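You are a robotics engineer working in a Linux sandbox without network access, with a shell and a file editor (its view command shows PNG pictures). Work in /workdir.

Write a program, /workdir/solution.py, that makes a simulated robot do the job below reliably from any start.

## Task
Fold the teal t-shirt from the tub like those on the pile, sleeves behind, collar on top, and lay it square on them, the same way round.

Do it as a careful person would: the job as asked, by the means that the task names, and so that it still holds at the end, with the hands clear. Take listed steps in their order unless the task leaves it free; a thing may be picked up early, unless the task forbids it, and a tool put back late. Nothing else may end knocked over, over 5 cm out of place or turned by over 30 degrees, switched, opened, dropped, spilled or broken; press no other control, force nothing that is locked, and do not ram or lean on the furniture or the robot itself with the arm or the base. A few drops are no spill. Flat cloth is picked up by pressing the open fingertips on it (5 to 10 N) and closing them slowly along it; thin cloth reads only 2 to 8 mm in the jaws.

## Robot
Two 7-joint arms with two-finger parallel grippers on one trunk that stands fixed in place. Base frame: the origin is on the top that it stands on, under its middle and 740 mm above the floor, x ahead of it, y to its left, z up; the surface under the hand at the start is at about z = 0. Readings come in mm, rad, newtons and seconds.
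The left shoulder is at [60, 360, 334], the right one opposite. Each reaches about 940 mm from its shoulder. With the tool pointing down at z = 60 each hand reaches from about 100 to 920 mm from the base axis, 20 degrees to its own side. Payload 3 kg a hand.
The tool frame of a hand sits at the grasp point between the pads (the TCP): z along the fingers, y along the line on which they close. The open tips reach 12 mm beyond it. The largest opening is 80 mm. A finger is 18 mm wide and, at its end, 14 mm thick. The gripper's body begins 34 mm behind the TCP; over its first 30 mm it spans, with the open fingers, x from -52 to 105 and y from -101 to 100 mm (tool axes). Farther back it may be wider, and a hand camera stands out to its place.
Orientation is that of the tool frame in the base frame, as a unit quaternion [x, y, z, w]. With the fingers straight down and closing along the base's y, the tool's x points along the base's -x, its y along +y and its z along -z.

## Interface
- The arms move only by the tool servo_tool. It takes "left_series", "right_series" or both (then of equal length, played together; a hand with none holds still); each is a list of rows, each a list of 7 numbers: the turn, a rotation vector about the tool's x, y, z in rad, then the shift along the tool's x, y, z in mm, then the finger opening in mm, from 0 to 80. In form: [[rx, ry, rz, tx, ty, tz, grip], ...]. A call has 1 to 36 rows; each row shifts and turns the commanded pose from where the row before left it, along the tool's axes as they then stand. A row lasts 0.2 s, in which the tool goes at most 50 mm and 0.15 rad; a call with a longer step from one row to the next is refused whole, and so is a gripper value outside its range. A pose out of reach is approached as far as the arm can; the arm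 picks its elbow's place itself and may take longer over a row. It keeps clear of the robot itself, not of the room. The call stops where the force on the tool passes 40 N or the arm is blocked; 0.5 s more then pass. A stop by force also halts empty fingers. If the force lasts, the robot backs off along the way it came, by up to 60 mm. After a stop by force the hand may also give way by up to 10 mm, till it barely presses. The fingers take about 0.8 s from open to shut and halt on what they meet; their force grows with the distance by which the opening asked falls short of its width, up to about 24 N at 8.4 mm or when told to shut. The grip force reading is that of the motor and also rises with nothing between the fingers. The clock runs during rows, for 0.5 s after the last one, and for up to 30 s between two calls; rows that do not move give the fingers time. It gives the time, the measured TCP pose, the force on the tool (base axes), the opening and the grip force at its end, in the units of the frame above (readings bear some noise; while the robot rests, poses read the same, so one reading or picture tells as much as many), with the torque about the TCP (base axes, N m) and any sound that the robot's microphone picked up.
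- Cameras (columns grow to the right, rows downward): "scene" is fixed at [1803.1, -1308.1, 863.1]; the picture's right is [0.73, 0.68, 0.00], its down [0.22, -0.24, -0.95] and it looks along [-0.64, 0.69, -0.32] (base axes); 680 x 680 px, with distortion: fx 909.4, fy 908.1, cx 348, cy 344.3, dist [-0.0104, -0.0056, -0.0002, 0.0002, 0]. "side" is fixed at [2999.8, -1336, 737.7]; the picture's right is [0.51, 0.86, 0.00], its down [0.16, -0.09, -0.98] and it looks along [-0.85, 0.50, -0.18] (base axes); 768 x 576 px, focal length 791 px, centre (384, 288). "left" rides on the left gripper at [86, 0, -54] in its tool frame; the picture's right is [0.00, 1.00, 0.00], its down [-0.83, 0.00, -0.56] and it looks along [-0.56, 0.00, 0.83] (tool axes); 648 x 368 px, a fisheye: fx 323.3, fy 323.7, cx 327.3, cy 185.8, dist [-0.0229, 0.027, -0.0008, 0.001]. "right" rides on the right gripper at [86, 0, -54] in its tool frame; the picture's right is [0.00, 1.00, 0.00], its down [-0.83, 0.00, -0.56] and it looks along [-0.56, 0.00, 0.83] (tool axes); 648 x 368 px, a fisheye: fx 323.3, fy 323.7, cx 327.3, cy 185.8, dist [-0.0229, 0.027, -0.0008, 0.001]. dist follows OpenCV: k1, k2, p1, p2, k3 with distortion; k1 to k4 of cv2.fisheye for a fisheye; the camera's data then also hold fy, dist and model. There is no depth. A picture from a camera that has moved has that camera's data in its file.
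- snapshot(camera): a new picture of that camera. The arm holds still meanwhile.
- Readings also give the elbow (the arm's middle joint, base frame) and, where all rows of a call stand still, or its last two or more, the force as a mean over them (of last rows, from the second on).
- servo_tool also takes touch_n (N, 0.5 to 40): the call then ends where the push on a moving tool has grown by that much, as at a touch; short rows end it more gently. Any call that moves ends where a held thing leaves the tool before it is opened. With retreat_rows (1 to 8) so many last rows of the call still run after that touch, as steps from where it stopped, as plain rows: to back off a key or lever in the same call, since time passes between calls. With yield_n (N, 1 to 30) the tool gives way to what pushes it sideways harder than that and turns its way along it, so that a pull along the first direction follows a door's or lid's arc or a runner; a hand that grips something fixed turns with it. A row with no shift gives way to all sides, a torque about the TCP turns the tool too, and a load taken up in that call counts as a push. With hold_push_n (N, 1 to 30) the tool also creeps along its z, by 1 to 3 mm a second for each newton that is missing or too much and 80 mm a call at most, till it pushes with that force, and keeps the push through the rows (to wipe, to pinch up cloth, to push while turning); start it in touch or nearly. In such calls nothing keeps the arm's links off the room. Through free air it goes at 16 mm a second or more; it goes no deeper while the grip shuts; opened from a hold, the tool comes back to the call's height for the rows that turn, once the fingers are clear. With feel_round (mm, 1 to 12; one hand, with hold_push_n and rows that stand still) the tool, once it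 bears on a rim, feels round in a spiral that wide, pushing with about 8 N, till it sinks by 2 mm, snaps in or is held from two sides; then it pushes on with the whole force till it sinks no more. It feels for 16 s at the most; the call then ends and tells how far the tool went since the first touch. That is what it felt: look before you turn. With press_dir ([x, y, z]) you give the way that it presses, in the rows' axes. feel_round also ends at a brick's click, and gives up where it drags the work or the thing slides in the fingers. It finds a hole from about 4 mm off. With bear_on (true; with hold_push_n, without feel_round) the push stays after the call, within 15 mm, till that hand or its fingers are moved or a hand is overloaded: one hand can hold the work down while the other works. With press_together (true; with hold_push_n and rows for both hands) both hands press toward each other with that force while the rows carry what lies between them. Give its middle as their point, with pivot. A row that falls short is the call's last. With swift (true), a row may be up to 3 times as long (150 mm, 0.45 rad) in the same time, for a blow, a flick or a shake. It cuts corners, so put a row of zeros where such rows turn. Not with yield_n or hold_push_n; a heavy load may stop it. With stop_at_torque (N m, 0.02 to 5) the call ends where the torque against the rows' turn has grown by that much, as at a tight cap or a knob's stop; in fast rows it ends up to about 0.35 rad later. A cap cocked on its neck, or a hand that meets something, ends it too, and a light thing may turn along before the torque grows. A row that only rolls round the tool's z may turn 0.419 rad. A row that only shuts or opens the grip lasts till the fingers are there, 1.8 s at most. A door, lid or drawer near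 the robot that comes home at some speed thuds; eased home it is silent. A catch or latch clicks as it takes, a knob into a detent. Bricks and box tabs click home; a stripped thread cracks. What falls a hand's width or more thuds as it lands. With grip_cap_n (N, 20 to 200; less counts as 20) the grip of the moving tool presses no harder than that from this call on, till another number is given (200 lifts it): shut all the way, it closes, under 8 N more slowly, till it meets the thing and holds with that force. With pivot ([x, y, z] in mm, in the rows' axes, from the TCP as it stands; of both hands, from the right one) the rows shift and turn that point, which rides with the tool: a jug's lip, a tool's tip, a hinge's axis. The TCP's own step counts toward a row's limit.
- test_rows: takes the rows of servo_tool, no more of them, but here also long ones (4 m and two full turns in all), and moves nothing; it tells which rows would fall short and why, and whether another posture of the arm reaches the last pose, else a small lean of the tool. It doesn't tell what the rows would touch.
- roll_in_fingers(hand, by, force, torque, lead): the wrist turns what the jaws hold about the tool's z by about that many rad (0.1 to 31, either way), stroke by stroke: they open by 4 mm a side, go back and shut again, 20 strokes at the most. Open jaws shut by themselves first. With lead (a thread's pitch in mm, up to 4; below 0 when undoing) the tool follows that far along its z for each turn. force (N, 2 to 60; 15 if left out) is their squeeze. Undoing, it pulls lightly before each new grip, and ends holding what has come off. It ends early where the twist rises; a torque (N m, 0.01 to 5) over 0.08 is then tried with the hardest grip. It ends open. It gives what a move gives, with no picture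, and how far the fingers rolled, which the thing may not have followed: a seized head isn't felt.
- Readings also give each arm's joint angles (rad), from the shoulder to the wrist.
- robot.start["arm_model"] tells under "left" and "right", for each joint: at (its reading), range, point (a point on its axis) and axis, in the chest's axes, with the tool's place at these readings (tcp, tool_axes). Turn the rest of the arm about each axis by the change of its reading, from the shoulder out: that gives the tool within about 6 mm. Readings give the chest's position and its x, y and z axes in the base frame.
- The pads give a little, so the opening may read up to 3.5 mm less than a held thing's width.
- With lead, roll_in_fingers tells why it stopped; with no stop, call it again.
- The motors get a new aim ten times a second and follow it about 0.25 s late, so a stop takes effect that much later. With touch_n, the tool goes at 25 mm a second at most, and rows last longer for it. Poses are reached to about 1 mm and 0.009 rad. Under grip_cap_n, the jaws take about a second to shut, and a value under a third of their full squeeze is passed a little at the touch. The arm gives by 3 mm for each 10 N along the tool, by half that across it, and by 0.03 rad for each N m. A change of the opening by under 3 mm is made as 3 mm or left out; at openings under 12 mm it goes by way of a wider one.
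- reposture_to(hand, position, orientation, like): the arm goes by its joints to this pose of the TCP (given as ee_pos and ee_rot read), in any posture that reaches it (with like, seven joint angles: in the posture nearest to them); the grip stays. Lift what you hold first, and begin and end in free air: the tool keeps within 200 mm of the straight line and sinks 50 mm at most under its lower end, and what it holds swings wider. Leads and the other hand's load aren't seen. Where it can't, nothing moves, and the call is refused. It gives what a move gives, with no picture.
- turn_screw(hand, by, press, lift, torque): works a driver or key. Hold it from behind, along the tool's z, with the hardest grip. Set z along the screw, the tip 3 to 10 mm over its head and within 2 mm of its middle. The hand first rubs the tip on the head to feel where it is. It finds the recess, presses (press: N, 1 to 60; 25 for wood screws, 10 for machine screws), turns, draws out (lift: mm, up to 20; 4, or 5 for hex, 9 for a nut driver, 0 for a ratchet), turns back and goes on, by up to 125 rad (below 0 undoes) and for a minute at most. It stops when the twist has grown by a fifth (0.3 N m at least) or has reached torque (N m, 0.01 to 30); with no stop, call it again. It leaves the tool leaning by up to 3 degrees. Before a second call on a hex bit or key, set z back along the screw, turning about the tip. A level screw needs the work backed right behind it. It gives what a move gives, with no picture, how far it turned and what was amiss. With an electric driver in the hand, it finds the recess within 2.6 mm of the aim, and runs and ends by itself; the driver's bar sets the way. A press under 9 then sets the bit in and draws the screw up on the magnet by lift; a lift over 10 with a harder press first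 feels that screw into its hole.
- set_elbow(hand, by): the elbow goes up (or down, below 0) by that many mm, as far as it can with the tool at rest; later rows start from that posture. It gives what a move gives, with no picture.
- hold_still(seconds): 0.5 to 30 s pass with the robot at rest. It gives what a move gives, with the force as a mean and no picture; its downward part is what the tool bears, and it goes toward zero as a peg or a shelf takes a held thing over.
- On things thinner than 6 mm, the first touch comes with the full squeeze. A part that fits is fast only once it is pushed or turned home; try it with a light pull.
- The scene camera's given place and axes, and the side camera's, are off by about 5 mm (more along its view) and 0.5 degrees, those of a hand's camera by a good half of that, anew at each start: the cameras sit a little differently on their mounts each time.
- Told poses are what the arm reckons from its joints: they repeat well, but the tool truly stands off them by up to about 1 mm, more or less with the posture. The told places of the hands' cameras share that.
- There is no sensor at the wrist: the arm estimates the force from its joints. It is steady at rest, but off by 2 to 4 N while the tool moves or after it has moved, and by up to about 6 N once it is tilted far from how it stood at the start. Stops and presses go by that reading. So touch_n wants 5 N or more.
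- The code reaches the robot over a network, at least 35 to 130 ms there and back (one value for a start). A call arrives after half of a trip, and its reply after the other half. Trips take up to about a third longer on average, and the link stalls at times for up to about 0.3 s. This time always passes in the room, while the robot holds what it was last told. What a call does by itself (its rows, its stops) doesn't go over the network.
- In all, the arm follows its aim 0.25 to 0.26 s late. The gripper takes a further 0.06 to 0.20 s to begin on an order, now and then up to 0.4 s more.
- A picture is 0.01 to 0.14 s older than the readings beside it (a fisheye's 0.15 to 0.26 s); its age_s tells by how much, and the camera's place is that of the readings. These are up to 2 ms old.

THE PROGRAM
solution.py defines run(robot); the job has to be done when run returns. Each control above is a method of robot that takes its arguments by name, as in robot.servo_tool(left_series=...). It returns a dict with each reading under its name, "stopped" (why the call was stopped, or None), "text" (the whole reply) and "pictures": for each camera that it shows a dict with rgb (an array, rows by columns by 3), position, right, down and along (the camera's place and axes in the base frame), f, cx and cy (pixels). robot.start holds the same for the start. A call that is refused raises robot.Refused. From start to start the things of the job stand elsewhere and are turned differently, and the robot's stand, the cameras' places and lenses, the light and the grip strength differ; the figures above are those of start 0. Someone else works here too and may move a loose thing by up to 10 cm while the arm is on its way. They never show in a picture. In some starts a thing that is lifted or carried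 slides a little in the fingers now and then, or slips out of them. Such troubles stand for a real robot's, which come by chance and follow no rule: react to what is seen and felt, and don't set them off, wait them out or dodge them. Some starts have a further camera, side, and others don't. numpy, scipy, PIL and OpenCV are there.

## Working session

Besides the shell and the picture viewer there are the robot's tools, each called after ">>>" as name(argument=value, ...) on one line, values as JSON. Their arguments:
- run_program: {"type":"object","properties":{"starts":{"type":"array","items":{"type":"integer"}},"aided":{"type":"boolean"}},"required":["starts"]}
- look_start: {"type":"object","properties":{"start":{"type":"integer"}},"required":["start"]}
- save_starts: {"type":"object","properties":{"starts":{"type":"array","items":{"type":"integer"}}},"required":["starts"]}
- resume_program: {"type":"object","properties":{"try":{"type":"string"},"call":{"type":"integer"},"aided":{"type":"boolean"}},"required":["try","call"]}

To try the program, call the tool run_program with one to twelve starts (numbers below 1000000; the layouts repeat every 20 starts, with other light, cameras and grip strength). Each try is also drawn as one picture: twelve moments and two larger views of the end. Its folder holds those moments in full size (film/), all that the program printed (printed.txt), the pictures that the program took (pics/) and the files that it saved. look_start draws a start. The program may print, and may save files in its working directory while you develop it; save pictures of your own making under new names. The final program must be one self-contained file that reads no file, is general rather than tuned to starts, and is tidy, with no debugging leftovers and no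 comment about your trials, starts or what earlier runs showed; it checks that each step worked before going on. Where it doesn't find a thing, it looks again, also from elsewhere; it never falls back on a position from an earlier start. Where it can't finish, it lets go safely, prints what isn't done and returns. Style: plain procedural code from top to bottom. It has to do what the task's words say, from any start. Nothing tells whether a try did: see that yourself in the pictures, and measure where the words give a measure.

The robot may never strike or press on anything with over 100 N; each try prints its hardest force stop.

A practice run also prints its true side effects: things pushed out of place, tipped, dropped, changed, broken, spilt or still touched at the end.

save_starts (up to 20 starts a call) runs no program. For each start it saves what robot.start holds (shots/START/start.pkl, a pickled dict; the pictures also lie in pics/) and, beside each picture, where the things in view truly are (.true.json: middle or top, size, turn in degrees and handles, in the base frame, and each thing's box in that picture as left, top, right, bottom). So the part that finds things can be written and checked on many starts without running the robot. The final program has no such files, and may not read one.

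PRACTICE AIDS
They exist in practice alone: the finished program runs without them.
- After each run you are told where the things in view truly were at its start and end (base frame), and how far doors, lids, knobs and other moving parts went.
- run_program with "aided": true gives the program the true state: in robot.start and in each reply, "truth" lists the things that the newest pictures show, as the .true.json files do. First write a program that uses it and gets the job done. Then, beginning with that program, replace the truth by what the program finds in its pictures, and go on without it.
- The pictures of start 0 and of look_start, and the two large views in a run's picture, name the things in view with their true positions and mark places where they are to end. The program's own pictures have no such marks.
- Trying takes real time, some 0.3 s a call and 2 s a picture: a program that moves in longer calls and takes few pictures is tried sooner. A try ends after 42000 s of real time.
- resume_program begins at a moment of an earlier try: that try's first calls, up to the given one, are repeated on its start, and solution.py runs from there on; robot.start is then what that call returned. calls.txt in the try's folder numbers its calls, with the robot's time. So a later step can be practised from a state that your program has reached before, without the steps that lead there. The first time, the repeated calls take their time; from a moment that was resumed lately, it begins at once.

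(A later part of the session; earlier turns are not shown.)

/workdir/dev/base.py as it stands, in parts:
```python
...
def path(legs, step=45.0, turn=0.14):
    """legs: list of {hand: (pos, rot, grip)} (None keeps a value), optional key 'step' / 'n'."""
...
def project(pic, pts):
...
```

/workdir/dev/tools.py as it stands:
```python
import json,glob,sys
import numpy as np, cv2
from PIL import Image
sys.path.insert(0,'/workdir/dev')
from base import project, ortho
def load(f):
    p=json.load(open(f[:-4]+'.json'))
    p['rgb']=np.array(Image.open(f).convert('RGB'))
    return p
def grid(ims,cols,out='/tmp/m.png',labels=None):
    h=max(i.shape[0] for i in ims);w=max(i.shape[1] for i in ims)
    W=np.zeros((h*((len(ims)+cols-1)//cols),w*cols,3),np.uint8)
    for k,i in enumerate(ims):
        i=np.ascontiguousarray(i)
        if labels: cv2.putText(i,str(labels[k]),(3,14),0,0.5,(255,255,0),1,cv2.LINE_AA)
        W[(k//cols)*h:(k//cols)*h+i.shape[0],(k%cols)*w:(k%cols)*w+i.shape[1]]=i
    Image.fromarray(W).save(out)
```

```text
laid t=36.8 real 1402 | l [301.2, 227.7, 23.0] F[4.7, -3.2, 0.7] w3.2 f27.1 | r [301.7, -166.9, 23.4] F[1.7, 1.2, 1.8] w3.6 f27.0
open t=38.0 real 1449 | l [301.3, 227.9, 21.8] F[4.2, -1.5, -0.7] w40.3 f0.0 | r [301.6, -166.7, 22.5] F[-1.1, -0.4, 2.0] w39.7 f0.1
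look t=39.7 real 1506 | l [301.3, 227.5, 55.6] F[2.4, -1.7, -2.2] w40.3 f0.0 | r [301.1, -167.8, 88.2] F[1.2, 0.1, 0.0] w39.7 f0.0
   truth left {'centre': [373.0, -3.0, 8.0], 'top_z': 41.0, 'own_corners': [[564.0, 109.0, 2.0], [488.0, -124.0, 10.0], [324.0, -161.0, 5.0], [308.0, 234.0, 22.0]], 'neck': [429.0, 33.0, 6.0], 'lies_open': 0.55}
above t=43.5 real 1544 | l [549.6, 98.3, 19.5] F[2.2, -1.1, 0.6] w44.3 f0.1 | r [482.4, -107.0, 18.3] F[-0.2, 0.1, 0.7] w43.9 f0.1
closed t=52.0 real 1851 | l [551.1, 98.2, 14.6] F[1.1, -0.2, 5.7] w4.2 f7.3 | r [483.7, -106.6, 15.6] F[-0.8, -2.4, 8.0] w4.2 f27.0
up t=55.9 real 1987 | l [517.9, 144.3, 499.7] F[1.3, -3.8, -1.9] w4.0 f5.6 | r [519.4, -84.9, 500.5] F[-0.9, 1.3, -1.1] w4.0 f26.7
stopped: stopped in row 4 (left hand): the force on the tool changed by as much as was asked; the commanded pose now lies on the row's line, as far along as the tool got
taut t=57.3 real 2031 | l [518.3, 151.8, 499.7] F[1.8, -4.8, -0.4] w3.8 f6.0 | r [519.6, -93.5, 500.2] F[0.0, 3.7, -0.4] w4.0 f26.7
shaken t=60.1 real 2131 | l [520.1, 149.4, 499.8] F[2.3, -2.3, -2.3] w3.8 f6.2 | r [519.3, -89.4, 500.5] F[-0.6, 4.0, -1.9] w4.0 f27.0
   truth scene {'centre': [517.0, -9.0, 295.0], 'top_z': 516.0, 'own_corners': [[521.0, 163.0, 491.0], [525.0, -102.0, 515.0], [536.0, -177.0, 174.0], [484.0, 129.0, 151.0]], 'neck': [540.0, -13.0, 110.0], 'lies_open': 0.13}
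laid t=66.0 real 2288 | l [218.8, 149.7, 23.1] F[3.2, -2.5, -0.8] w3.8 f6.5 | r [220.5, -89.3, 23.8] F[1.4, 1.7, 0.9] w4.0 f27.0
open t=67.2 real 2315 | l [218.8, 149.7, 23.0] F[3.2, -0.2, -0.4] w39.7 f0.1 | r [220.4, -89.4, 23.7] F[-0.7, 0.2, 0.4] w40.1 f0.0
look t=68.2 real 2334 | l [219.1, 150.2, 50.9] F[0.4, -0.4, -2.2] w39.7 f0.1 | r [220.2, -89.3, 56.1] F[-1.5, -0.6, -1.0] w40.1 f0.0
   truth left {'centre': [400.0, -13.0, 7.0], 'top_z': 35.0, 'own_corners': [[208.0, 135.0, 21.0], [210.0, -95.0, 28.0], [506.0, -200.0, 5.0], [504.0, 139.0, 1.0]], 'neck': [587.0, -25.0, 2.0], 'lies_open': 0.77}

start 18: the program ran to its end; ended at 70 s after 31 calls; force stops 0; side effects: none; picture: runs/005_start18/film.png
truly, at the start (base frame, mm): teal t-shirt middle [483.0, 135.0, 31.0], its own corners (two of the hem, then the upper outer ends) [[481.0, 169.0, 8.0], [468.0, 146.0, 1.0], [385.0, 102.0, 1.0], [587.0, 133.0, 2.0]], the middle of its top edge [488.0, 87.0, 2.0], 21% lying open; white washing tub middle [543.0, 407.0, 35.0], turned 89.0 degrees; folded teal t-shirt middle [534.0, -325.0, 31.0], turned 91.0 degrees; folded teal t-shirt middle [535.0, -328.0, 10.0], turned 89.0 degrees; teaspoon cup middle [420.0, 470.0, -142.0], turned 90.0 degrees; cutlery caddy middle [530.0, 470.0, -145.0], turned 90.0 degrees; caddy handle middle [420.0, 200.0, -146.0], turned 90.0 degrees
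truly, at the end (base frame, mm): teal t-shirt middle [401.0, -8.0, 8.0], its own corners (two of the hem, then the upper outer ends) [[223.0, 143.0, 11.0], [191.0, -113.0, 9.0], [451.0, -146.0, 1.0], [537.0, 161.0, 6.0]], the middle of its top edge [591.0, -21.0, 2.0], 73% lying open; dishwasher sump middle [140.0, 60.0, -157.0], turned 90.0 degrees; caddy handle middle [420.0, 200.0, -146.0], turned 90.0 degrees; red tray middle [360.0, -90.0, -172.0], turned 90.0 degrees; grey towel dish middle [151.0, 412.0, -155.0], turned 58.0 degrees; caddy divider middle [512.0, 148.0, -147.0], turned 90.0 degrees; cream drip tray middle [480.0, 200.0, -174.0], turned 90.0 degrees; caddy divider middle [512.0, 108.0, -147.0], turned 90.0 degrees; caddy grid middle [515.0, 205.0, -169.0], turned 90.0 degrees; flat screen middle [325.0, 210.0, -316.0], turned 90.0 degrees; caddy grid middle [515.0, 283.0, -169.0], turned 90.0 degrees; folded teal t-shirt middle [534.0, -325.0, 31.0], turned 91.0 degrees; fill valve body middle [520.0, -160.0, -142.0], turned 90.0 degrees; folded teal t-shirt middle [535.0, -328.0, 10.0], turned 89.0 degrees; new diaphragm middle [525.0, -10.0, -172.0], turned 90.0 degrees; pump housing middle [335.0, -157.0, -294.0], turned 90.0 degrees
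.7] w5.1 f26.6
   truth scene {'centre': [512.0, -2.0, 315.0], 'top_z': 410.0, 'own_corners': [[487.0, 98.0, 123.0], [520.0, -109.0, 198.0], [498.0, -167.0, 381.0], [521.0, 237.0, 386.0]], 'neck': [535.0, 33.0, 266.0], 'lies_open': 0.18}
laid t=37.4 real 1655 | l [300.0, 235.6, 22.7] F[-0.1, -1.9, 0.6] w3.5 f8.3 | r [300.3, -174.8, 24.0] F[1.4, 4.8, 2.5] w5.1 f26.8
open t=39.1 real 1728 | l [299.5, 236.1, 22.6] F[-1.1, 0.6, 0.1] w39.4 f0.2 | r [299.9, -174.7, 24.1] F[-0.2, 1.2, 0.9] w40.0 f0.0
look t=40.2 real 1764 | l [299.5, 236.5, 50.2] F[-0.5, 1.4, 0.8] w39.4 f0.1 | r [299.2, -175.6, 55.5] F[-0.8, 0.3, -0.4] w40.0 f0.0
   truth left {'centre': [363.0, -20.0, 9.0], 'top_z': 36.0, 'own_corners': [[536.0, 111.0, 4.0], [477.0, -125.0, 20.0], [317.0, -179.0, 1.0], [287.0, 217.0, 11.0]], 'neck': [425.0, 12.0, 6.0], 'lies_open': 0.51}
above t=44.5 real 1806 | l [522.4, 98.7, 19.0] F[0.8, 1.2, 0.9] w43.5 f0.1 | r [471.2, -109.5, 19.2] F[-1.1, -0.1, 0.4] w44.0 f0.0
closed t=53.3 real 2174 | l [522.6, 98.8, 14.4] F[-0.6, 0.8, 6.8] w3.8 f10.2 | r [472.2, -108.7, 16.9] F[-1.8, 0.6, 7.2] w6.2 f20.7
up t=57.1 real 2285 | l [520.0, 144.8, 500.4] F[0.1, -1.2, 0.0] w3.8 f10.1 | r [519.6, -86.0, 500.0] F[0.9, 2.2, -2.7] w5.9 f20.7
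stopped: stopped in row 4 (right hand): the force on the tool changed by as much as was asked; the commanded pose now lies on the row's line, as far along as the tool got
taut t=58.5 real 2308 | l [520.2, 151.8, 500.4] F[0.1, -3.7, 0.8] w3.8 f9.7 | r [520.1, -92.8, 499.1] F[0.0, 4.9, -1.8] w5.9 f20.7
shaken t=61.4 real 2369 | l [520.3, 149.5, 499.6] F[-0.3, -1.9, 0.2] w3.8 f10.2 | r [520.0, -88.6, 500.3] F[-1.0, 3.1, -1.9] w5.9 f20.2
   truth scene {'centre': [516.0, -1.0, 292.0], 'top_z': 509.0, 'own_corners': [[521.0, 163.0, 491.0], [521.0, -94.0, 501.0], [489.0, -159.0, 160.0], [532.0, 144.0, 149.0]], 'neck': [515.0, -9.0, 104.0], 'lies_open': 0.12}
laid t=67.0 real 2487 | l [219.0, 148.2, 22.0] F[0.8, -2.2, 1.9] w3.8 f10.3 | r [218.8, -88.1, 23.2] F[2.7, 3.0, 2.3] w6.2 f20.9
open t=68.2 real 2507 | l [219.9, 148.7, 21.1] F[0.6, 0.2, 0.9] w40.0 f0.1 | r [218.6, -89.8, 22.4] F[1.0, 2.5, -0.8] w40.2 f0.0
look t=69.5 real 2521 | l [219.6, 149.0, 51.6] F[-0.2, 0.7, -0.1] w40.0 f0.0 | r [218.4, -88.7, 88.6] F[-0.5, 1.6, -1.6] w40.2 f0.1
   truth left {'centre': [401.0, -8.0, 8.0], 'top_z': 39.0, 'own_corners': [[223.0, 143.0, 11.0], [191.0, -113.0, 9.0], [451.0, -146.0, 1.0], [537.0, 161.0, 6.0]], 'neck': [591.0, -21.0, 2.0], 'lies_open': 0.73}

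start 21: the program ran to its end; ended at 60 s after 29 calls; force stops 0; side effects: child tee on the floor; picture: runs/005_start21/film.png
truly, at the start (base frame, mm): teal t-shirt middle [571.0, 138.0, 31.0], its own corners (two of the hem, then the upper outer ends) [[573.0, 172.0, 8.0], [557.0, 150.0, 1.0], [470.0, 115.0, 1.0], [674.0, 126.0, 2.0]], the middle of its top edge [571.0, 90.0, 2.0], 21% lying open; white washing tub middle [539.0, 431.0, 35.0], turned 92.0 degrees; folded teal t-shirt middle [534.0, -325.0, 31.0], turned 91.0 degrees; folded teal t-shirt middle [535.0, -328.0, 10.0], turned 89.0 degrees
truly, at the end (base frame, mm): teal t-shirt middle [781.0, -19.0, -723.0], its own corners (two of the hem, then the upper outer ends) [[950.0, -10.0, -731.0], [894.0, -121.0, -738.0], [788.0, 106.0, -729.0], [756.0, -56.0, -739.0]], the middle of its top edge [691.0, 29.0, -737.0], 33% lying open
ne {'centre': [516.0, 0.0, 317.0], 'top_z': 403.0, 'own_corners': [[502.0, 90.0, 125.0], [531.0, -131.0, 196.0], [505.0, -187.0, 372.0], [521.0, 246.0, 385.0]], 'neck': [526.0, 39.0, 274.0], 'lies_open': 0.15}
laid t=35.3 real 1284 | l [302.1, 239.9, 23.0] F[0.6, -2.5, 1.3] w3.8 f27.1 | r [300.3, -179.3, 24.2] F[1.0, 4.1, 1.1] w3.4 f27.4
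open t=37.7 real 1362 | l [302.2, 239.5, 23.5] F[0.4, 0.8, -1.1] w39.8 f0.1 | r [300.5, -180.3, 24.8] F[-0.3, 1.4, -0.7] w40.4 f0.0
look t=38.7 real 1393 | l [301.1, 241.0, 50.7] F[1.7, 0.7, -0.2] w39.8 f0.1 | r [299.1, -182.3, 56.4] F[0.2, 1.1, -2.3] w40.4 f0.1
   truth left {'centre': [365.0, 1.0, 7.0], 'top_z': 32.0, 'own_corners': [[560.0, 109.0, 2.0], [484.0, -138.0, 13.0], [316.0, -176.0, 1.0], [299.0, 255.0, 19.0]], 'neck': [414.0, 39.0, 6.0], 'lies_open': 0.58}
above t=43.4 real 1435 | l [546.0, 97.9, 19.2] F[0.2, 0.9, 0.5] w43.8 f0.0 | r [478.9, -121.8, 18.5] F[-0.7, 1.7, -0.1] w44.4 f0.0
closed t=48.6 real 1603 | l [547.0, 97.8, 14.6] F[-0.3, 1.1, 7.1] w3.6 f26.9 | r [479.8, -121.9, 16.1] F[-2.3, 2.9, 7.1] w4.2 f27.2
up t=52.6 real 1737 | l [518.6, 145.5, 500.3] F[0.7, 0.0, 0.4] w3.6 f27.4 | r [520.8, -86.3, 499.7] F[0.8, 1.2, -0.7] w4.0 f26.5
stopped: stopped in row 6 (right hand): the force on the tool changed by as much as was asked; the commanded pose now lies on the row's line, as far along as the tool got
taut t=54.4 real 1775 | l [519.6, 162.6, 500.4] F[0.8, -4.2, 0.3] w3.6 f27.2 | r [521.0, -103.2, 499.9] F[-0.9, 4.4, -1.5] w4.0 f27.2
shaken t=54.4 real 1775 | l [519.6, 162.6, 500.4] F[0.8, -4.2, 0.3] w3.6 f27.2 | r [521.0, -103.2, 499.9] F[-0.9, 4.4, -1.5] w4.0 f27.2
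   truth scene {'centre': [517.0, 9.0, 291.0], 'top_z': 513.0, 'own_corners': [[520.0, 174.0, 490.0], [531.0, -115.0, 508.0], [540.0, -173.0, 163.0], [518.0, 164.0, 156.0]], 'neck': [535.0, 13.0, 108.0], 'lies_open': 0.15}
laid t=57.2 real 1849 | l [743.2, 159.8, 485.0] F[0.9, -1.8, 0.3] w3.6 f27.0 | r [723.0, -100.1, 484.5] F[-0.3, 2.9, -1.1] w4.0 f27.0
open t=58.5 real 1882 | l [743.2, 159.7, 484.9] F[1.2, 0.4, 0.4] w39.6 f0.1 | r [723.0, -99.9, 484.3] F[-0.7, 0.5, -1.0] w40.0 f0.1
look t=59.5 real 1913 | l [742.2, 160.0, 486.8] F[0.7, 0.2, -0.2] w39.6 f0.0 | r [722.4, -100.2, 486.8] F[-0.5, 0.9, -1.5] w40.0 f0.2
   truth left {'centre': [781.0, -19.0, -723.0], 'top_z': -684.0, 'own_corners': [[950.0, -10.0, -731.0], [894.0, -121.0, -738.0], [788.0, 106.0, -729.0], [756.0, -56.0, -739.0]], 'neck': [691.0, 29.0, -737.0], 'lies_open': 0.33}

start 33: the program ran to its end; ended at 64 s after 29 calls; force stops 0; side effects: none; picture: runs/005_start33/film.png
truly, at the start (base frame, mm): teal t-shirt middle [493.0, 148.0, 31.0], its own corners (two of the hem, then the upper outer ends) [[489.0, 182.0, 8.0], [477.0, 158.0, 1.0], [397.0, 109.0, 1.0], [597.0, 155.0, 2.0]], the middle of its top edge [502.0, 102.0, 2.0], 21% lying open; white washing tub middle [533.0, 410.0, 35.0], turned 90.0 degrees; folded teal t-shirt middle [534.0, -325.0, 31.0], turned 91.0 degrees; folded teal t-shirt middle [535.0, -328.0, 10.0], turned 89.0 degrees
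truly, at the end (base frame, mm): teal t-shirt middle [398.0, -24.0, 9.0], its own corners (two of the hem, then the upper outer ends) [[235.0, 143.0, 12.0], [211.0, -80.0, 23.0], [496.0, -174.0, 1.0], [535.0, 138.0, 2.0]], the middle of its top edge [576.0, -38.0, 18.0], 67% lying open; grey towel dish middle [136.0, 388.0, -155.0], turned 104.0 degrees; caddy divider middle [512.0, 148.0, -147.0], turned 90.0 degrees; caddy divider middle [512.0, 108.0, -147.0], turned 90.0 degrees; cream drip tray middle [480.0, 200.0, -174.0], turned 90.0 degrees; caddy grid middle [515.0, 205.0, -169.0], turned 90.0 degrees; folded teal t-shirt middle [534.0, -325.0, 31.0], turned 91.0 degrees; caddy grid middle [515.0, 283.0, -169.0], turned 90.0 degrees; fill valve body middle [520.0, -160.0, -142.0], turned 90.0 degrees; new diaphragm middle [525.0, -10.0, -172.0], turned 90.0 degrees; folded teal t-shirt middle [535.0, -328.0, 10.0], turned 89.0 degrees; white spares tray middle [525.0, -10.0, -179.0], turned 90.0 degrees; white washing tub middle [533.0, 410.0, 35.0], turned 90.0 degrees; second lead tray middle [77.0, 229.0, -329.0], turned 90.0 degrees; fine filter middle [445.0, 165.0, -306.0], turned 90.0 degrees; short spray arm middle [420.0, 82.0, -320.0], turned 180.0 degrees
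   truth scene {'centre': [514.0, -8.0, 313.0], 'top_z': 405.0, 'own_corners': [[504.0, 76.0, 115.0], [520.0, -76.0, 214.0], [493.0, -177.0, 376.0], [520.0, 241.0, 386.0]], 'neck': [536.0, 30.0, 266.0], 'lies_open': 0.16}
laid t=34.6 real 1228 | l [298.6, 232.5, 23.2] F[1.4, -0.3, 1.0] w4.3 f8.0 | r [300.2, -172.2, 24.1] F[-1.1, 1.1, 1.9] w4.0 f39.2
open t=35.8 real 1275 | l [299.1, 233.5, 23.2] F[0.0, 1.5, -0.9] w40.3 f0.0 | r [300.0, -172.5, 23.7] F[-1.8, -0.8, 1.6] w40.0 f0.1
look t=36.9 real 1309 | l [299.3, 233.1, 50.7] F[-0.9, 0.7, -0.6] w40.3 f0.1 | r [299.4, -173.0, 56.0] F[-0.1, -0.6, -0.5] w40.0 f0.0
   truth left {'centre': [368.0, -11.0, 8.0], 'top_z': 30.0, 'own_corners': [[553.0, 94.0, 18.0], [476.0, -100.0, 12.0], [317.0, -164.0, 1.0], [294.0, 232.0, 12.0]], 'neck': [424.0, 26.0, 6.0], 'lies_open': 0.51}
above t=41.3 real 1348 | l [539.0, 84.7, 13.8] F[-0.5, 1.9, 1.2] w44.3 f0.0 | r [472.4, -82.2, 15.8] F[-1.3, -0.9, 5.2] w43.9 f0.1
closed t=49.7 real 1640 | l [539.2, 84.7, 13.7] F[-1.9, 1.7, 5.9] w3.6 f38.7 | r [472.8, -82.5, 15.4] F[-2.0, -1.6, 8.1] w4.3 f38.4
up t=53.7 real 1786 | l [518.5, 138.7, 500.4] F[-1.0, -11.0, -2.2] w3.6 f39.3 | r [517.6, -81.8, 502.4] F[-2.1, 11.3, 0.8] w4.3 f39.3
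stopped: stopped in row 3 (right hand): the force on the tool changed by as much as was asked; the commanded pose now lies on the row's line, as far along as the tool got
taut t=54.8 real 1815 | l [518.3, 137.0, 500.7] F[-0.4, -7.2, -1.5] w3.6 f39.0 | r [516.6, -81.0, 502.8] F[-1.9, 8.5, 1.2] w4.3 f39.1
shaken t=54.8 real 1815 | l [518.3, 137.0, 500.7] F[-0.4, -7.2, -1.5] w3.6 f39.0 | r [516.6, -81.0, 502.8] F[-1.9, 8.5, 1.2] w4.3 f39.1
   truth scene {'centre': [512.0, -24.0, 306.0], 'top_z': 512.0, 'own_corners': [[521.0, 158.0, 497.0], [517.0, -91.0, 505.0], [505.0, -188.0, 176.0], [540.0, 110.0, 165.0]], 'neck': [546.0, -24.0, 128.0], 'lies_open': 0.14}
laid t=60.4 real 1985 | l [224.1, 134.9, 21.1] F[1.5, -5.8, -1.1] w3.6 f39.1 | r [226.9, -79.2, 21.4] F[0.6, 7.7, 2.7] w4.3 f38.8
open t=62.6 real 2056 | l [224.7, 133.5, 21.2] F[0.2, 1.2, -1.3] w39.6 f0.1 | r [228.0, -76.8, 22.8] F[-1.0, 0.2, 1.1] w40.3 f0.0
look t=63.8 real 2090 | l [222.9, 137.6, 53.2] F[-0.5, 0.0, -2.5] w39.6 f0.1 | r [225.5, -82.0, 84.8] F[-1.1, 0.2, -1.0] w40.3 f0.0
   truth left {'centre': [398.0, -24.0, 9.0], 'top_z': 44.0, 'own_corners': [[235.0, 143.0, 12.0], [212.0, -80.0, 23.0], [496.0, -174.0, 1.0], [535.0, 138.0, 2.0]], 'neck': [576.0, -38.0, 18.0], 'lies_open': 0.67}

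start 35: the program ran to its end; ended at 73 s after 31 calls; force stops 0; side effects: none; picture: runs/005_start35/film.png
truly, at the start (base frame, mm): teal t-shirt middle [554.0, 156.0, 31.0], its own corners (two of the hem, then the upper outer ends) [[549.0, 190.0, 8.0], [538.0, 166.0, 1.0], [459.0, 115.0, 1.0], [658.0, 165.0, 2.0]], the middle of its top edge [564.0, 110.0, 2.0], 22% lying open; folded teal t-shirt middle [534.0, -325.0, 31.0], turned 91.0 degrees; white washing tub middle [540.0, 410.0, 35.0], turned 90.0 degrees; folded teal t-shirt middle [535.0, -328.0, 10.0], turned 89.0 degrees
truly, at the end (base frame, mm): teal t-shirt middle [411.0, 11.0, 8.0], its own corners (two of the hem, then the upper outer ends) [[224.0, 171.0, 21.0], [234.0, -103.0, 22.0], [458.0, -141.0, 1.0], [511.0, 161.0, 1.0]], the middle of its top edge [595.0, 1.0, 2.0], 72% lying open; folded teal t-shirt middle [534.0, -325.0, 31.0], turned 91.0 degrees; folded teal t-shirt middle [535.0, -328.0, 10.0], turned 89.0 degrees; caddy divider middle [512.0, 148.0, -147.0], turned 90.0 degrees; caddy divider middle [512.0, 108.0, -147.0], turned 90.0 degrees; cream drip tray middle [480.0, 200.0, -174.0], turned 90.0 degrees; white washing tub middle [540.0, 410.0, 35.0], turned 90.0 degrees; fill valve body middle [520.0, -160.0, -142.0], turned 90.0 degrees; caddy grid middle [515.0, 205.0, -169.0], turned 90.0 degrees; caddy grid middle [515.0, 283.0, -169.0], turned 90.0 degrees; white spares tray middle [525.0, -10.0, -179.0], turned 90.0 degrees
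 f29.8
   truth scene {'centre': [536.0, -4.0, 317.0], 'top_z': 405.0, 'own_corners': [[614.0, 90.0, 140.0], [579.0, -145.0, 207.0], [498.0, -173.0, 374.0], [522.0, 239.0, 386.0]], 'neck': [550.0, 34.0, 272.0], 'lies_open': 0.24}
laid t=38.6 real 1534 | l [301.1, 235.2, 21.8] F[1.8, -3.9, 1.8] w3.7 f30.2 | r [302.8, -174.8, 23.1] F[2.9, 3.2, 4.4] w4.1 f30.1
open t=40.8 real 1623 | l [301.5, 234.5, 22.6] F[1.2, -0.1, 0.1] w39.6 f0.0 | r [303.5, -174.2, 25.0] F[-0.8, -0.1, 0.8] w40.0 f0.1
look t=42.5 real 1674 | l [300.9, 235.6, 54.0] F[-0.1, 0.2, 1.0] w39.6 f0.0 | r [301.8, -174.6, 87.3] F[-1.0, -1.4, -0.1] w40.3 f0.0
   truth left {'centre': [370.0, -22.0, 8.0], 'top_z': 35.0, 'own_corners': [[549.0, 107.0, 3.0], [489.0, -140.0, 10.0], [320.0, -171.0, 1.0], [287.0, 208.0, 11.0]], 'neck': [423.0, 14.0, 6.0], 'lies_open': 0.53}
above t=46.4 real 1705 | l [536.0, 95.7, 14.7] F[0.9, 0.3, 1.0] w43.7 f0.0 | r [482.5, -124.1, 15.6] F[-3.1, -4.7, 26.8] w44.4 f1.7
closed t=54.5 real 1966 | l [536.2, 95.4, 14.4] F[-1.3, 0.9, 5.6] w4.1 f11.1 | r [483.1, -123.6, 16.0] F[-0.9, -3.7, 11.6] w3.3 f29.5
up t=58.1 real 2105 | l [520.0, 143.8, 500.2] F[0.9, 0.1, 0.2] w3.7 f10.5 | r [520.0, -85.0, 500.6] F[-0.1, -0.5, -0.8] w3.3 f30.1
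stopped: stopped in row 7 (right hand): the force on the tool changed by as much as was asked; the commanded pose now lies on the row's line, as far along as the tool got
taut t=60.0 real 2147 | l [520.4, 164.6, 499.7] F[0.6, -3.4, -0.2] w3.7 f10.0 | r [519.7, -105.2, 500.0] F[-0.2, 2.3, 1.0] w3.3 f29.9
shaken t=63.4 real 2211 | l [518.6, 160.6, 500.5] F[0.6, -0.8, 0.1] w3.7 f9.7 | r [518.9, -100.9, 500.6] F[1.2, 2.2, 0.7] w3.3 f30.4
   truth scene {'centre': [540.0, 8.0, 289.0], 'top_z': 507.0, 'own_corners': [[521.0, 176.0, 489.0], [521.0, -111.0, 497.0], [616.0, -148.0, 167.0], [592.0, 112.0, 166.0]], 'neck': [532.0, 6.0, 103.0], 'lies_open': 0.14}
laid t=68.9 real 2329 | l [221.6, 159.9, 21.8] F[1.1, -1.3, -0.3] w3.7 f10.8 | r [221.6, -101.1, 21.9] F[2.2, 1.3, 0.6] w3.3 f30.2
open t=70.0 real 2355 | l [221.7, 160.2, 20.3] F[1.1, 1.3, -0.2] w40.0 f0.0 | r [221.0, -101.2, 20.7] F[0.1, 0.7, 0.6] w40.3 f0.1
look t=72.8 real 2406 | l [242.5, 151.6, 146.9] F[0.2, 0.0, 0.1] w40.0 f0.1 | r [235.4, -124.6, 139.6] F[-0.2, -1.9, 1.1] w40.3 f0.1
   truth left {'centre': [411.0, 11.0, 8.0], 'top_z': 35.0, 'own_corners': [[224.0, 171.0, 21.0], [234.0, -103.0, 22.0], [458.0, -141.0, 1.0], [511.0, 161.0, 1.0]], 'neck': [595.0, 1.0, 2.0], 'lies_open': 0.72}

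start 38: the program ran to its end; ended at 74 s after 31 calls; force stops 0; side effects: child tee on the floor; picture: runs/005_start38/film.png
truly, at the start (base frame, mm): teal t-shirt middle [483.0, 135.0, 31.0], its own corners (two of the hem, then the upper outer ends) [[481.0, 169.0, 8.0], [468.0, 146.0, 1.0], [385.0, 102.0, 1.0], [587.0, 133.0, 2.0]], the middle of its top edge [488.0, 87.0, 2.0], 21% lying open; white washing tub middle [543.0, 407.0, 35.0], turned 89.0 degrees; folded teal t-shirt middle [534.0, -325.0, 31.0], turned 91.0 degrees; folded teal t-shirt middle [535.0, -328.0, 10.0], turned 89.0 degrees; fill valve body middle [520.0, -160.0, -142.0], turned 90.0 degrees
truly, at the end (base frame, mm): teal t-shirt middle [802.0, 55.0, -728.0], its own corners (two of the hem, then the upper outer ends) [[992.0, 21.0, -738.0], [866.0, -128.0, -721.0], [745.0, -21.0, -715.0], [766.0, 156.0, -739.0]], the middle of its top edge [732.0, 193.0, -713.0], 45% lying open
ne {'centre': [537.0, -3.0, 311.0], 'top_z': 403.0, 'own_corners': [[626.0, 83.0, 139.0], [569.0, -149.0, 204.0], [501.0, -172.0, 375.0], [522.0, 230.0, 384.0]], 'neck': [550.0, 32.0, 257.0], 'lies_open': 0.24}
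laid t=42.1 real 1687 | l [299.7, 227.8, 22.7] F[2.1, -1.1, 1.2] w4.3 f8.9 | r [300.3, -166.8, 23.4] F[1.3, 2.1, 4.3] w3.6 f27.2
open t=43.4 real 1733 | l [299.8, 228.0, 21.4] F[0.8, 1.9, -0.4] w40.3 f0.1 | r [299.2, -167.2, 23.1] F[-0.4, 0.7, 2.9] w39.6 f0.1
look t=45.2 real 1782 | l [300.3, 228.0, 55.0] F[0.8, -0.5, -1.3] w40.3 f0.0 | r [299.9, -167.3, 89.2] F[-2.0, -2.1, 1.8] w39.6 f0.0
   truth left {'centre': [373.0, -10.0, 7.0], 'top_z': 33.0, 'own_corners': [[562.0, 111.0, 2.0], [485.0, -176.0, 6.0], [316.0, -171.0, 1.0], [298.0, 232.0, 15.0]], 'neck': [425.0, 26.0, 6.0], 'lies_open': 0.56}
above t=49.3 real 1819 | l [548.2, 100.2, 19.4] F[-0.6, -0.5, 0.0] w44.3 f0.0 | r [478.9, -160.4, 18.4] F[-0.6, 0.1, 2.5] w43.7 f0.0
closed t=57.7 real 2138 | l [548.5, 99.3, 14.3] F[0.8, 0.4, 7.2] w4.3 f6.9 | r [478.8, -160.0, 15.4] F[-1.8, -1.0, 6.8] w3.0 f5.1
up t=61.8 real 2235 | l [519.4, 142.8, 500.2] F[-0.2, 0.1, -0.7] w4.2 f7.1 | r [519.0, -84.2, 500.2] F[-0.6, 0.9, 1.2] w3.0 f4.3
stopped: stopped in row 12 (left hand): the force on the tool changed by as much as was asked; the commanded pose now lies on the row's line, as far along as the tool got
taut t=64.9 real 2289 | l [519.3, 189.7, 500.8] F[0.8, -2.0, -1.6] w4.2 f6.2 | r [519.9, -130.4, 500.2] F[-0.7, 2.4, -0.1] w2.9 f4.8
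shaken t=68.4 real 2356 | l [520.3, 187.1, 499.8] F[0.4, -1.7, -0.1] w4.2 f6.1 | r [519.3, -126.8, 499.1] F[-2.8, 2.1, -0.6] w2.9 f5.2
   truth scene {'centre': [582.0, 25.0, 297.0], 'top_z': 511.0, 'own_corners': [[520.0, 199.0, 495.0], [520.0, -136.0, 487.0], [647.0, -151.0, 183.0], [657.0, 172.0, 180.0]], 'neck': [647.0, 28.0, 114.0], 'lies_open': 0.32}
laid t=71.0 real 2409 | l [750.8, 184.8, 482.8] F[0.0, -0.8, -1.4] w4.2 f6.5 | r [732.2, -126.0, 484.6] F[-0.4, 0.2, 1.0] w2.9 f4.0
open t=72.5 real 2432 | l [750.4, 185.6, 483.0] F[0.6, 0.1, -0.3] w40.0 f0.0 | r [732.1, -125.9, 484.7] F[-0.5, -1.1, 1.1] w39.9 f0.1
look t=73.4 real 2444 | l [749.2, 186.1, 485.9] F[0.7, -0.2, -0.1] w40.0 f0.1 | r [731.2, -126.3, 486.8] F[0.0, -1.0, 1.0] w39.9 f0.0
   truth left {'centre': [802.0, 55.0, -728.0], 'top_z': -693.0, 'own_corners': [[992.0, 21.0, -738.0], [866.0, -128.0, -721.0], [745.0, -21.0, -715.0], [766.0, 156.0, -739.0]], 'neck': [732.0, 194.0, -713.0], 'lies_open': 0.45}

start 30: the program ran to its end; ended at 74 s after 31 calls; force stops 0; side effects: child tee on the floor; picture: runs/005_start30/film.png
truly, at the start (base frame, mm): teal t-shirt middle [512.0, 125.0, 30.0], its own corners (two of the hem, then the upper outer ends) [[507.0, 159.0, 8.0], [496.0, 135.0, 1.0], [417.0, 83.0, 1.0], [616.0, 134.0, 2.0]], the middle of its top edge [522.0, 79.0, 2.0], 22% lying open; white washing tub middle [540.0, 410.0, 35.0], turned 90.0 degrees; folded teal t-shirt middle [534.0, -325.0, 31.0], turned 91.0 degrees; folded teal t-shirt middle [535.0, -328.0, 10.0], turned 89.0 degrees
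truly, at the end (base frame, mm): teal t-shirt middle [821.0, -99.0, -719.0], its own corners (two of the hem, then the upper outer ends) [[914.0, -194.0, -738.0], [803.0, -139.0, -738.0], [714.0, -206.0, -737.0], [913.0, 37.0, -727.0]], the middle of its top edge [923.0, -109.0, -734.0], 28% lying open
 scene {'centre': [517.0, 1.0, 299.0], 'top_z': 407.0, 'own_corners': [[502.0, 89.0, 95.0], [517.0, -88.0, 192.0], [483.0, -172.0, 362.0], [522.0, 219.0, 387.0]], 'neck': [535.0, 34.0, 245.0], 'lies_open': 0.15}
laid t=44.9 real 1506 | l [298.8, 217.1, 22.3] F[3.6, 0.4, 2.9] w4.5 f6.7 | r [299.6, -155.9, 22.8] F[-0.5, 1.9, 3.8] w4.2 f25.9
open t=46.1 real 1557 | l [298.9, 217.4, 21.7] F[2.6, 0.4, 0.9] w40.6 f0.1 | r [299.5, -155.9, 23.0] F[-0.8, 1.0, 1.5] w40.3 f0.2
look t=47.6 real 1604 | l [298.6, 217.5, 56.2] F[0.5, -0.7, -0.2] w40.6 f0.0 | r [298.9, -155.3, 88.5] F[-4.0, 0.4, 1.1] w40.3 f0.1
   truth left {'centre': [379.0, -1.0, 7.0], 'top_z': 32.0, 'own_corners': [[577.0, 110.0, 3.0], [485.0, -83.0, 9.0], [332.0, -175.0, 4.0], [304.0, 240.0, 21.0]], 'neck': [432.0, 33.0, 6.0], 'lies_open': 0.55}
above t=51.6 real 1639 | l [562.4, 100.9, 14.4] F[0.5, 0.5, 4.0] w44.5 f0.0 | r [483.1, -65.5, 16.0] F[-6.2, -1.8, 21.1] w44.5 f0.3
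closed t=60.0 real 1946 | l [562.7, 100.5, 14.5] F[-0.2, -0.9, 5.8] w3.2 f26.6 | r [483.3, -64.8, 16.3] F[-1.6, 1.4, 10.2] w6.4 f9.8
up t=64.5 real 2108 | l [519.0, 144.1, 500.5] F[0.5, -4.8, -0.5] w3.2 f26.0 | r [520.0, -82.5, 502.1] F[-1.8, 5.7, 1.8] w5.1 f26.2
stopped: stopped in row 3 (left hand): the force on the tool changed by as much as was asked; the commanded pose now lies on the row's line, as far along as the tool got
taut t=65.6 real 2144 | l [518.5, 144.1, 500.9] F[0.8, -5.5, 0.7] w3.2 f26.2 | r [518.9, -83.8, 502.7] F[-1.3, 6.8, 0.2] w5.1 f26.2
shaken t=68.6 real 2216 | l [520.7, 141.2, 499.5] F[1.1, -2.6, -1.0] w3.2 f26.0 | r [521.6, -80.9, 499.1] F[-3.7, 5.8, 1.9] w5.1 f25.9
   truth scene {'centre': [519.0, -29.0, 303.0], 'top_z': 508.0, 'own_corners': [[521.0, 150.0, 495.0], [522.0, -91.0, 498.0], [496.0, -136.0, 158.0], [534.0, 112.0, 159.0]], 'neck': [495.0, -62.0, 123.0], 'lies_open': 0.11}
laid t=70.8 real 2263 | l [720.9, 141.6, 484.4] F[0.2, -3.2, 0.2] w3.2 f26.0 | r [715.3, -80.5, 485.1] F[-4.2, 5.2, 0.6] w5.1 f26.3
open t=72.2 real 2289 | l [720.8, 143.4, 484.5] F[0.8, 0.5, -1.1] w40.3 f0.1 | r [715.2, -81.5, 485.0] F[-3.2, 0.9, 0.5] w40.0 f0.0
look t=73.4 real 2318 | l [720.6, 143.2, 510.4] F[0.8, 2.2, 0.3] w40.3 f0.1 | r [714.4, -82.0, 486.9] F[-2.8, 0.6, -0.3] w40.0 f0.1
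   truth left {'centre': [821.0, -99.0, -719.0], 'top_z': -674.0, 'own_corners': [[914.0, -194.0, -738.0], [803.0, -139.0, -738.0], [714.0, -206.0, -737.0], [913.0, 37.0, -727.0]], 'neck': [923.0, -109.0, -734.0], 'lies_open': 0.28}
```

```bash
cd /workdir
for d in runs/005_*; do echo $d $(grep VARIANT $d/printed.txt); done; cut -c1-200 runs/005_start13/printed.txt | head -22; cat runs/005_start13/calls.txt | tr '\n' ';'; ls runs/005_start13/pics/*.png | tr '\n' ' '
```

```text
runs/005_start1 VARIANT 11 lay 2 shake 0 push
runs/005_start10 VARIANT 10 lay 1 shake 0 pos
runs/005_start13 VARIANT 8 lay 2 shake 2 pos
runs/005_start15 VARIANT 5 lay 2 shake 1 push
runs/005_start18 VARIANT 3 lay 0 shake 1 push
runs/005_start21 VARIANT 1 lay 1 shake 0 push
runs/005_start30 VARIANT 4 lay 1 shake 1 pos
runs/005_start33 VARIANT 0 lay 0 shake 0 pos
runs/005_start35 VARIANT 6 lay 0 shake 2 pos
runs/005_start38 VARIANT 7 lay 1 shake 2 push
runs/005_start7 VARIANT 9 lay 0 shake 0 push
runs/005_start9 VARIANT 2 lay 2 shake 0 pos
VARIANT 8 lay 2 shake 2 pos
above t=4.9 real 60 | l [479.7, 419.5, 329.3] F[-1.9, 0.2, -1.2] w80.0 f0.1 | r [399.3, 110.1, 20.8] F[1.3, 0.1, 2.4] w44.0 f0.3
closed t=9.3 real 309 | l [479.7, 419.4, 329.3] F[-1.9, 0.2, -1.1] w80.0 f0.0 | r [400.4, 110.9, 20.2] F[-0.9, 2.1, 6.5] w4.6 f27.1
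   truth left {'centre': [433.0, 91.0, 27.0], 'top_z': 77.0, 'own_corners': [[461.0, 147.0, 9.0], [438.0, 120.0, 1.0], [313.0, -20.0, 38.0], [581.0, 123.0, 3.0]], 'neck': [477.0, 76.0, 2.0], 'lies_ope
above t=15.6 real 551 | l [574.0, 120.5, 19.7] F[-2.0, 0.5, 0.9] w44.0 f0.1 | r [326.7, -22.4, 67.1] F[1.1, 2.3, 0.1] w4.4 f27.3
closed t=23.4 real 906 | l [574.1, 120.2, 16.0] F[-2.4, 0.4, 6.9] w4.6 f6.8 | r [326.7, -22.4, 67.1] F[1.1, 2.4, 0.2] w4.4 f26.6
up t=26.8 real 1053 | l [519.6, 200.2, 399.7] F[-1.5, 0.5, -0.2] w4.6 f7.1 | r [520.7, -140.8, 400.3] F[-0.5, 1.4, -1.9] w4.4 f27.0
stopped: stopped in row 9 (right hand): the force on the tool changed by as much as was asked; the commanded pose now lies on the row's line, as far along as the tool got
taut t=29.2 real 1145 | l [519.8, 233.1, 399.8] F[0.0, -1.8, -0.1] w4.6 f7.0 | r [520.0, -173.3, 400.3] F[0.7, 4.0, -0.2] w4.4 f27.0
   truth scene {'centre': [513.0, -1.0, 315.0], 'top_z': 407.0, 'own_corners': [[500.0, 89.0, 121.0], [517.0, -82.0, 209.0], [503.0, -175.0, 379.0], [521.0, 236.0, 385.0]], 'neck': [527.0, 34.0, 264.0
shaken t=32.5 real 1273 | l [520.1, 228.7, 399.8] F[-0.2, -1.0, -1.0] w4.6 f6.9 | r [518.5, -169.1, 400.6] F[0.5, 3.0, -0.7] w4.4 f26.9
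   truth scene {'centre': [535.0, -2.0, 314.0], 'top_z': 407.0, 'own_corners': [[607.0, 92.0, 134.0], [575.0, -136.0, 208.0], [502.0, -171.0, 377.0], [522.0, 231.0, 385.0]], 'neck': [549.0, 34.0, 262.
laid t=37.3 real 1457 | l [298.1, 228.2, 23.3] F[0.9, -1.4, -0.8] w4.6 f6.8 | r [299.0, -169.6, 23.6] F[0.4, 3.4, 3.0] w4.6 f27.4
open t=38.7 real 1513 | l [297.9, 228.3, 22.5] F[-1.8, 0.7, -0.7] w39.6 f0.0 | r [298.2, -170.2, 23.2] F[-0.8, 0.9, 1.6] w40.3 f0.1
look t=39.7 real 1550 | l [298.2, 228.5, 50.8] F[-2.7, 0.0, -0.3] w39.6 f0.0 | r [298.4, -170.3, 56.1] F[0.6, 1.5, -0.3] w40.6 f0.1
   truth left {'centre': [368.0, -12.0, 8.0], 'top_z': 32.0, 'own_corners': [[553.0, 110.0, 3.0], [489.0, -137.0, 13.0], [314.0, -170.0, 1.0], [297.0, 223.0, 17.0]], 'neck': [422.0, 23.0, 6.0], 'lies_
above t=45.0 real 1616 | l [540.6, 98.9, 14.6] F[-1.0, 1.7, 4.6] w43.6 f0.1 | r [483.9, -121.0, 15.6] F[1.3, 1.7, 8.1] w43.4 f0.2
closed t=53.5 real 1858 | l [540.4, 98.6, 14.8] F[-1.7, 1.3, 6.5] w3.8 f7.8 | r [483.6, -120.4, 15.8] F[-0.7, 0.9, 8.3] w5.0 f26.9
up t=57.6 real 1998 | l [522.2, 142.5, 500.9] F[0.0, -0.4, -0.6] w3.7 f7.7 | r [519.2, -84.3, 499.6] F[0.5, 2.5, -1.6] w4.8 f27.2
stopped: stopped in row 6 (right hand): the force on the tool changed by as much as was asked; the commanded pose now lies on the row's line, as far along as the tool got
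taut t=59.4 real 2053 | l [521.4, 159.2, 500.4] F[-0.5, -4.3, -1.2] w3.6 f8.0 | r [518.9, -100.4, 500.7] F[0.1, 6.8, -0.8] w4.8 f26.8
shaken t=62.7 real 2158 | l [518.9, 155.9, 500.8] F[-3.1, -1.4, 1.0] w3.6 f7.8 | r [519.4, -95.6, 499.7] F[-0.1, 4.7, -1.2] w4.9 f26.7
1 1.0 s servo_tool;2 4.9 s servo_tool;3 9.3 s servo_tool;4 11.4 s servo_tool;5 11.6 s snapshot;6 15.6 s servo_tool;7 23.4 s servo_tool;8 24.4 s servo_tool;9 26.8 s servo_tool;10 29.2 s servo_tool;11 29.3 s snapshot;12 32.5 s servo_tool;13 32.6 s snapshot;14 34.1 s servo_tool;15 37.3 s servo_tool;16 38.7 s servo_tool;17 39.7 s servo_tool;18 39.8 s snapshot;19 41.1 s servo_tool;20 45.0 s servo_tool;21 53.5 s servo_tool;22 53.6 s snapshot;23 53.8 s snapshot;24 54.8 s servo_tool;25 57.6 s servo_tool;26 59.4 s servo_tool;27 62.7 s servo_tool;28 62.8 s snapshot;29 64.3 s servo_tool;30 68.6 s servo_tool;31 69.8 s servo_tool;32 72.8 s servo_tool;33 72.9 s snapshot;runs/005_start13/pics/000_left.png runs/005_start13/pics/000_right.png runs/005_start13/pics/000_scene.png runs/005_start13/pics/000_side.png runs/005_start13/pics/006_left.png runs/005_start13/pics/015_scene.png runs/005_start13/pics/017_scene.png runs/005_start13/pics/023_left.png runs/005_start13/pics/029_left.png runs/005_start13/pics/030_right.png runs/005_start13/pics/036_scene.png runs/005_start13/pics/042_left.png 
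```

```bash
cd /workdir; python3 - <<'EOF'
from PIL import Image
import glob
print(Image.open('runs/005_start13/film.png').size, [ (f.split('/')[-1],Image.open(f).size) for f in sorted(glob.glob('runs/005_start13/film/*'))][:3])
EOF
```

```text
(1280, 1000) [('00_0s.png', (640, 400)), ('01_9s.png', (640, 400)), ('02_16s.png', (640, 400))]
```

View /workdir/runs/005_start13/film.png

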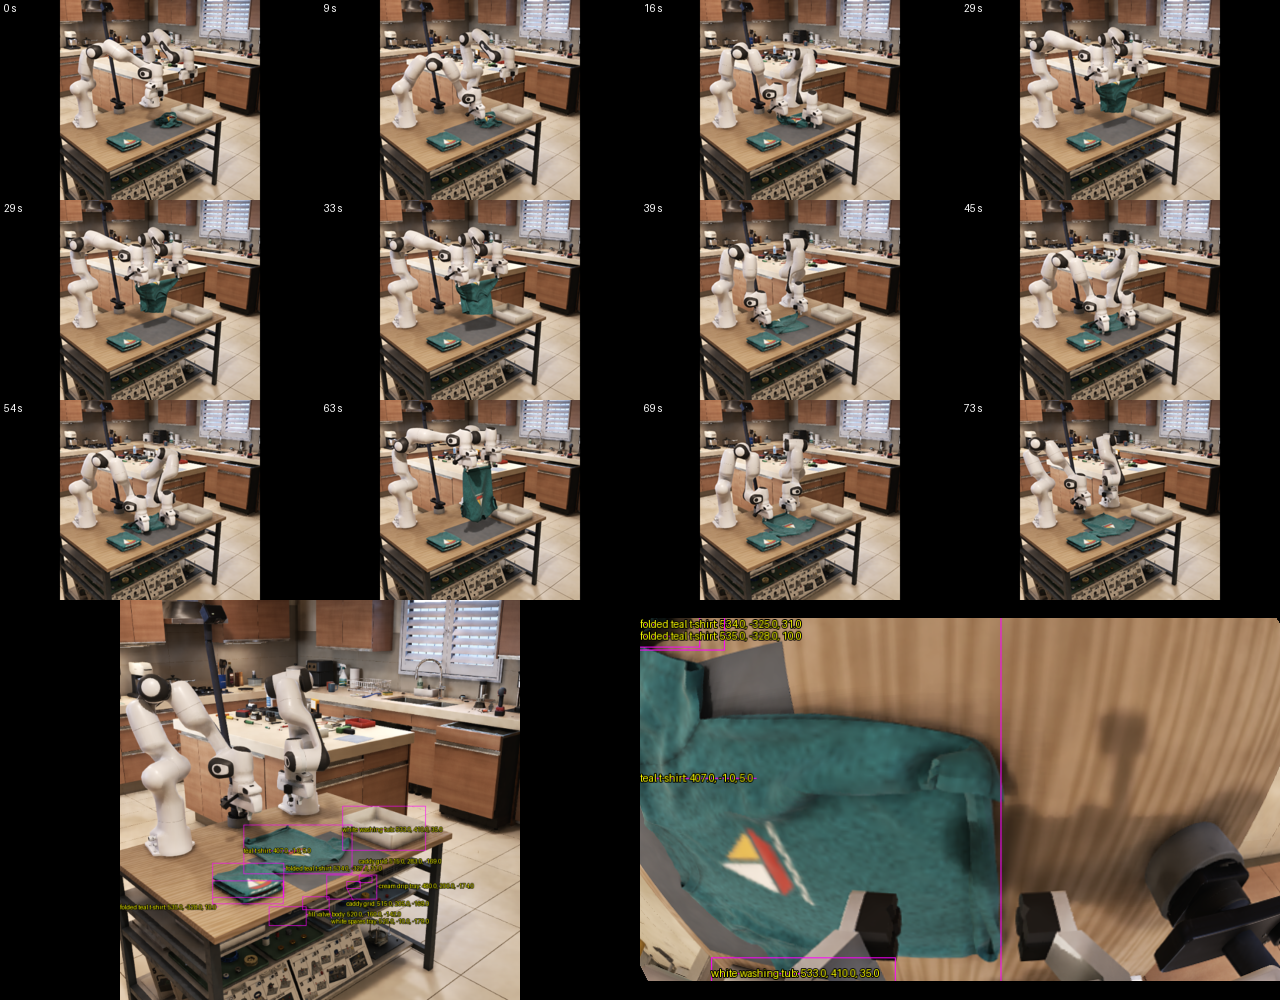

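```bash
cd /workdir; python3 - <<'EOF'
import sys; sys.path.insert(0,'dev')
from tools import *
def crop(f,c,half,size=330):
    p=load(f); uv=project(p,np.array([c],float))[0]; d=np.linalg.norm(np.array(c)-p['position']); r=half*p['f']/d
    M=np.array([[2*r/size,0,uv[0]-r],[0,2*r/size,uv[1]-r]])
    return cv2.warpAffine(p['rgb'],M,(size,size),flags=cv2.INTER_CUBIC|cv2.WARP_INVERSE_MAP)
ims=[];lab=[]
for s in (1,13,15,18):
    fs=sorted(glob.glob(f'runs/005_start{s}/pics/*_scene.png'))[1:]
    ims+=[crop(fs[1],[520,30,290],260),crop(fs[2],[520,30,300],260)]; lab+=[s,s]
    fl=sorted(glob.glob(f'runs/005_start{s}/pics/*_left.png'))
    fr=sorted(glob.glob(f'runs/005_start{s}/pics/*_right.png'))
    for f in (fl[-2],fr[-1]):
        ims.append(cv2.resize(load(f)['rgb'][38:,100:548],(448,330))); lab.append(s)
rows=[np.hstack(ims[i:i+4]) for i in range(0,16,4)]
Image.fromarray(np.vstack(rows)).save('/tmp/m.png')
EOF
```

```text
(no output)
```

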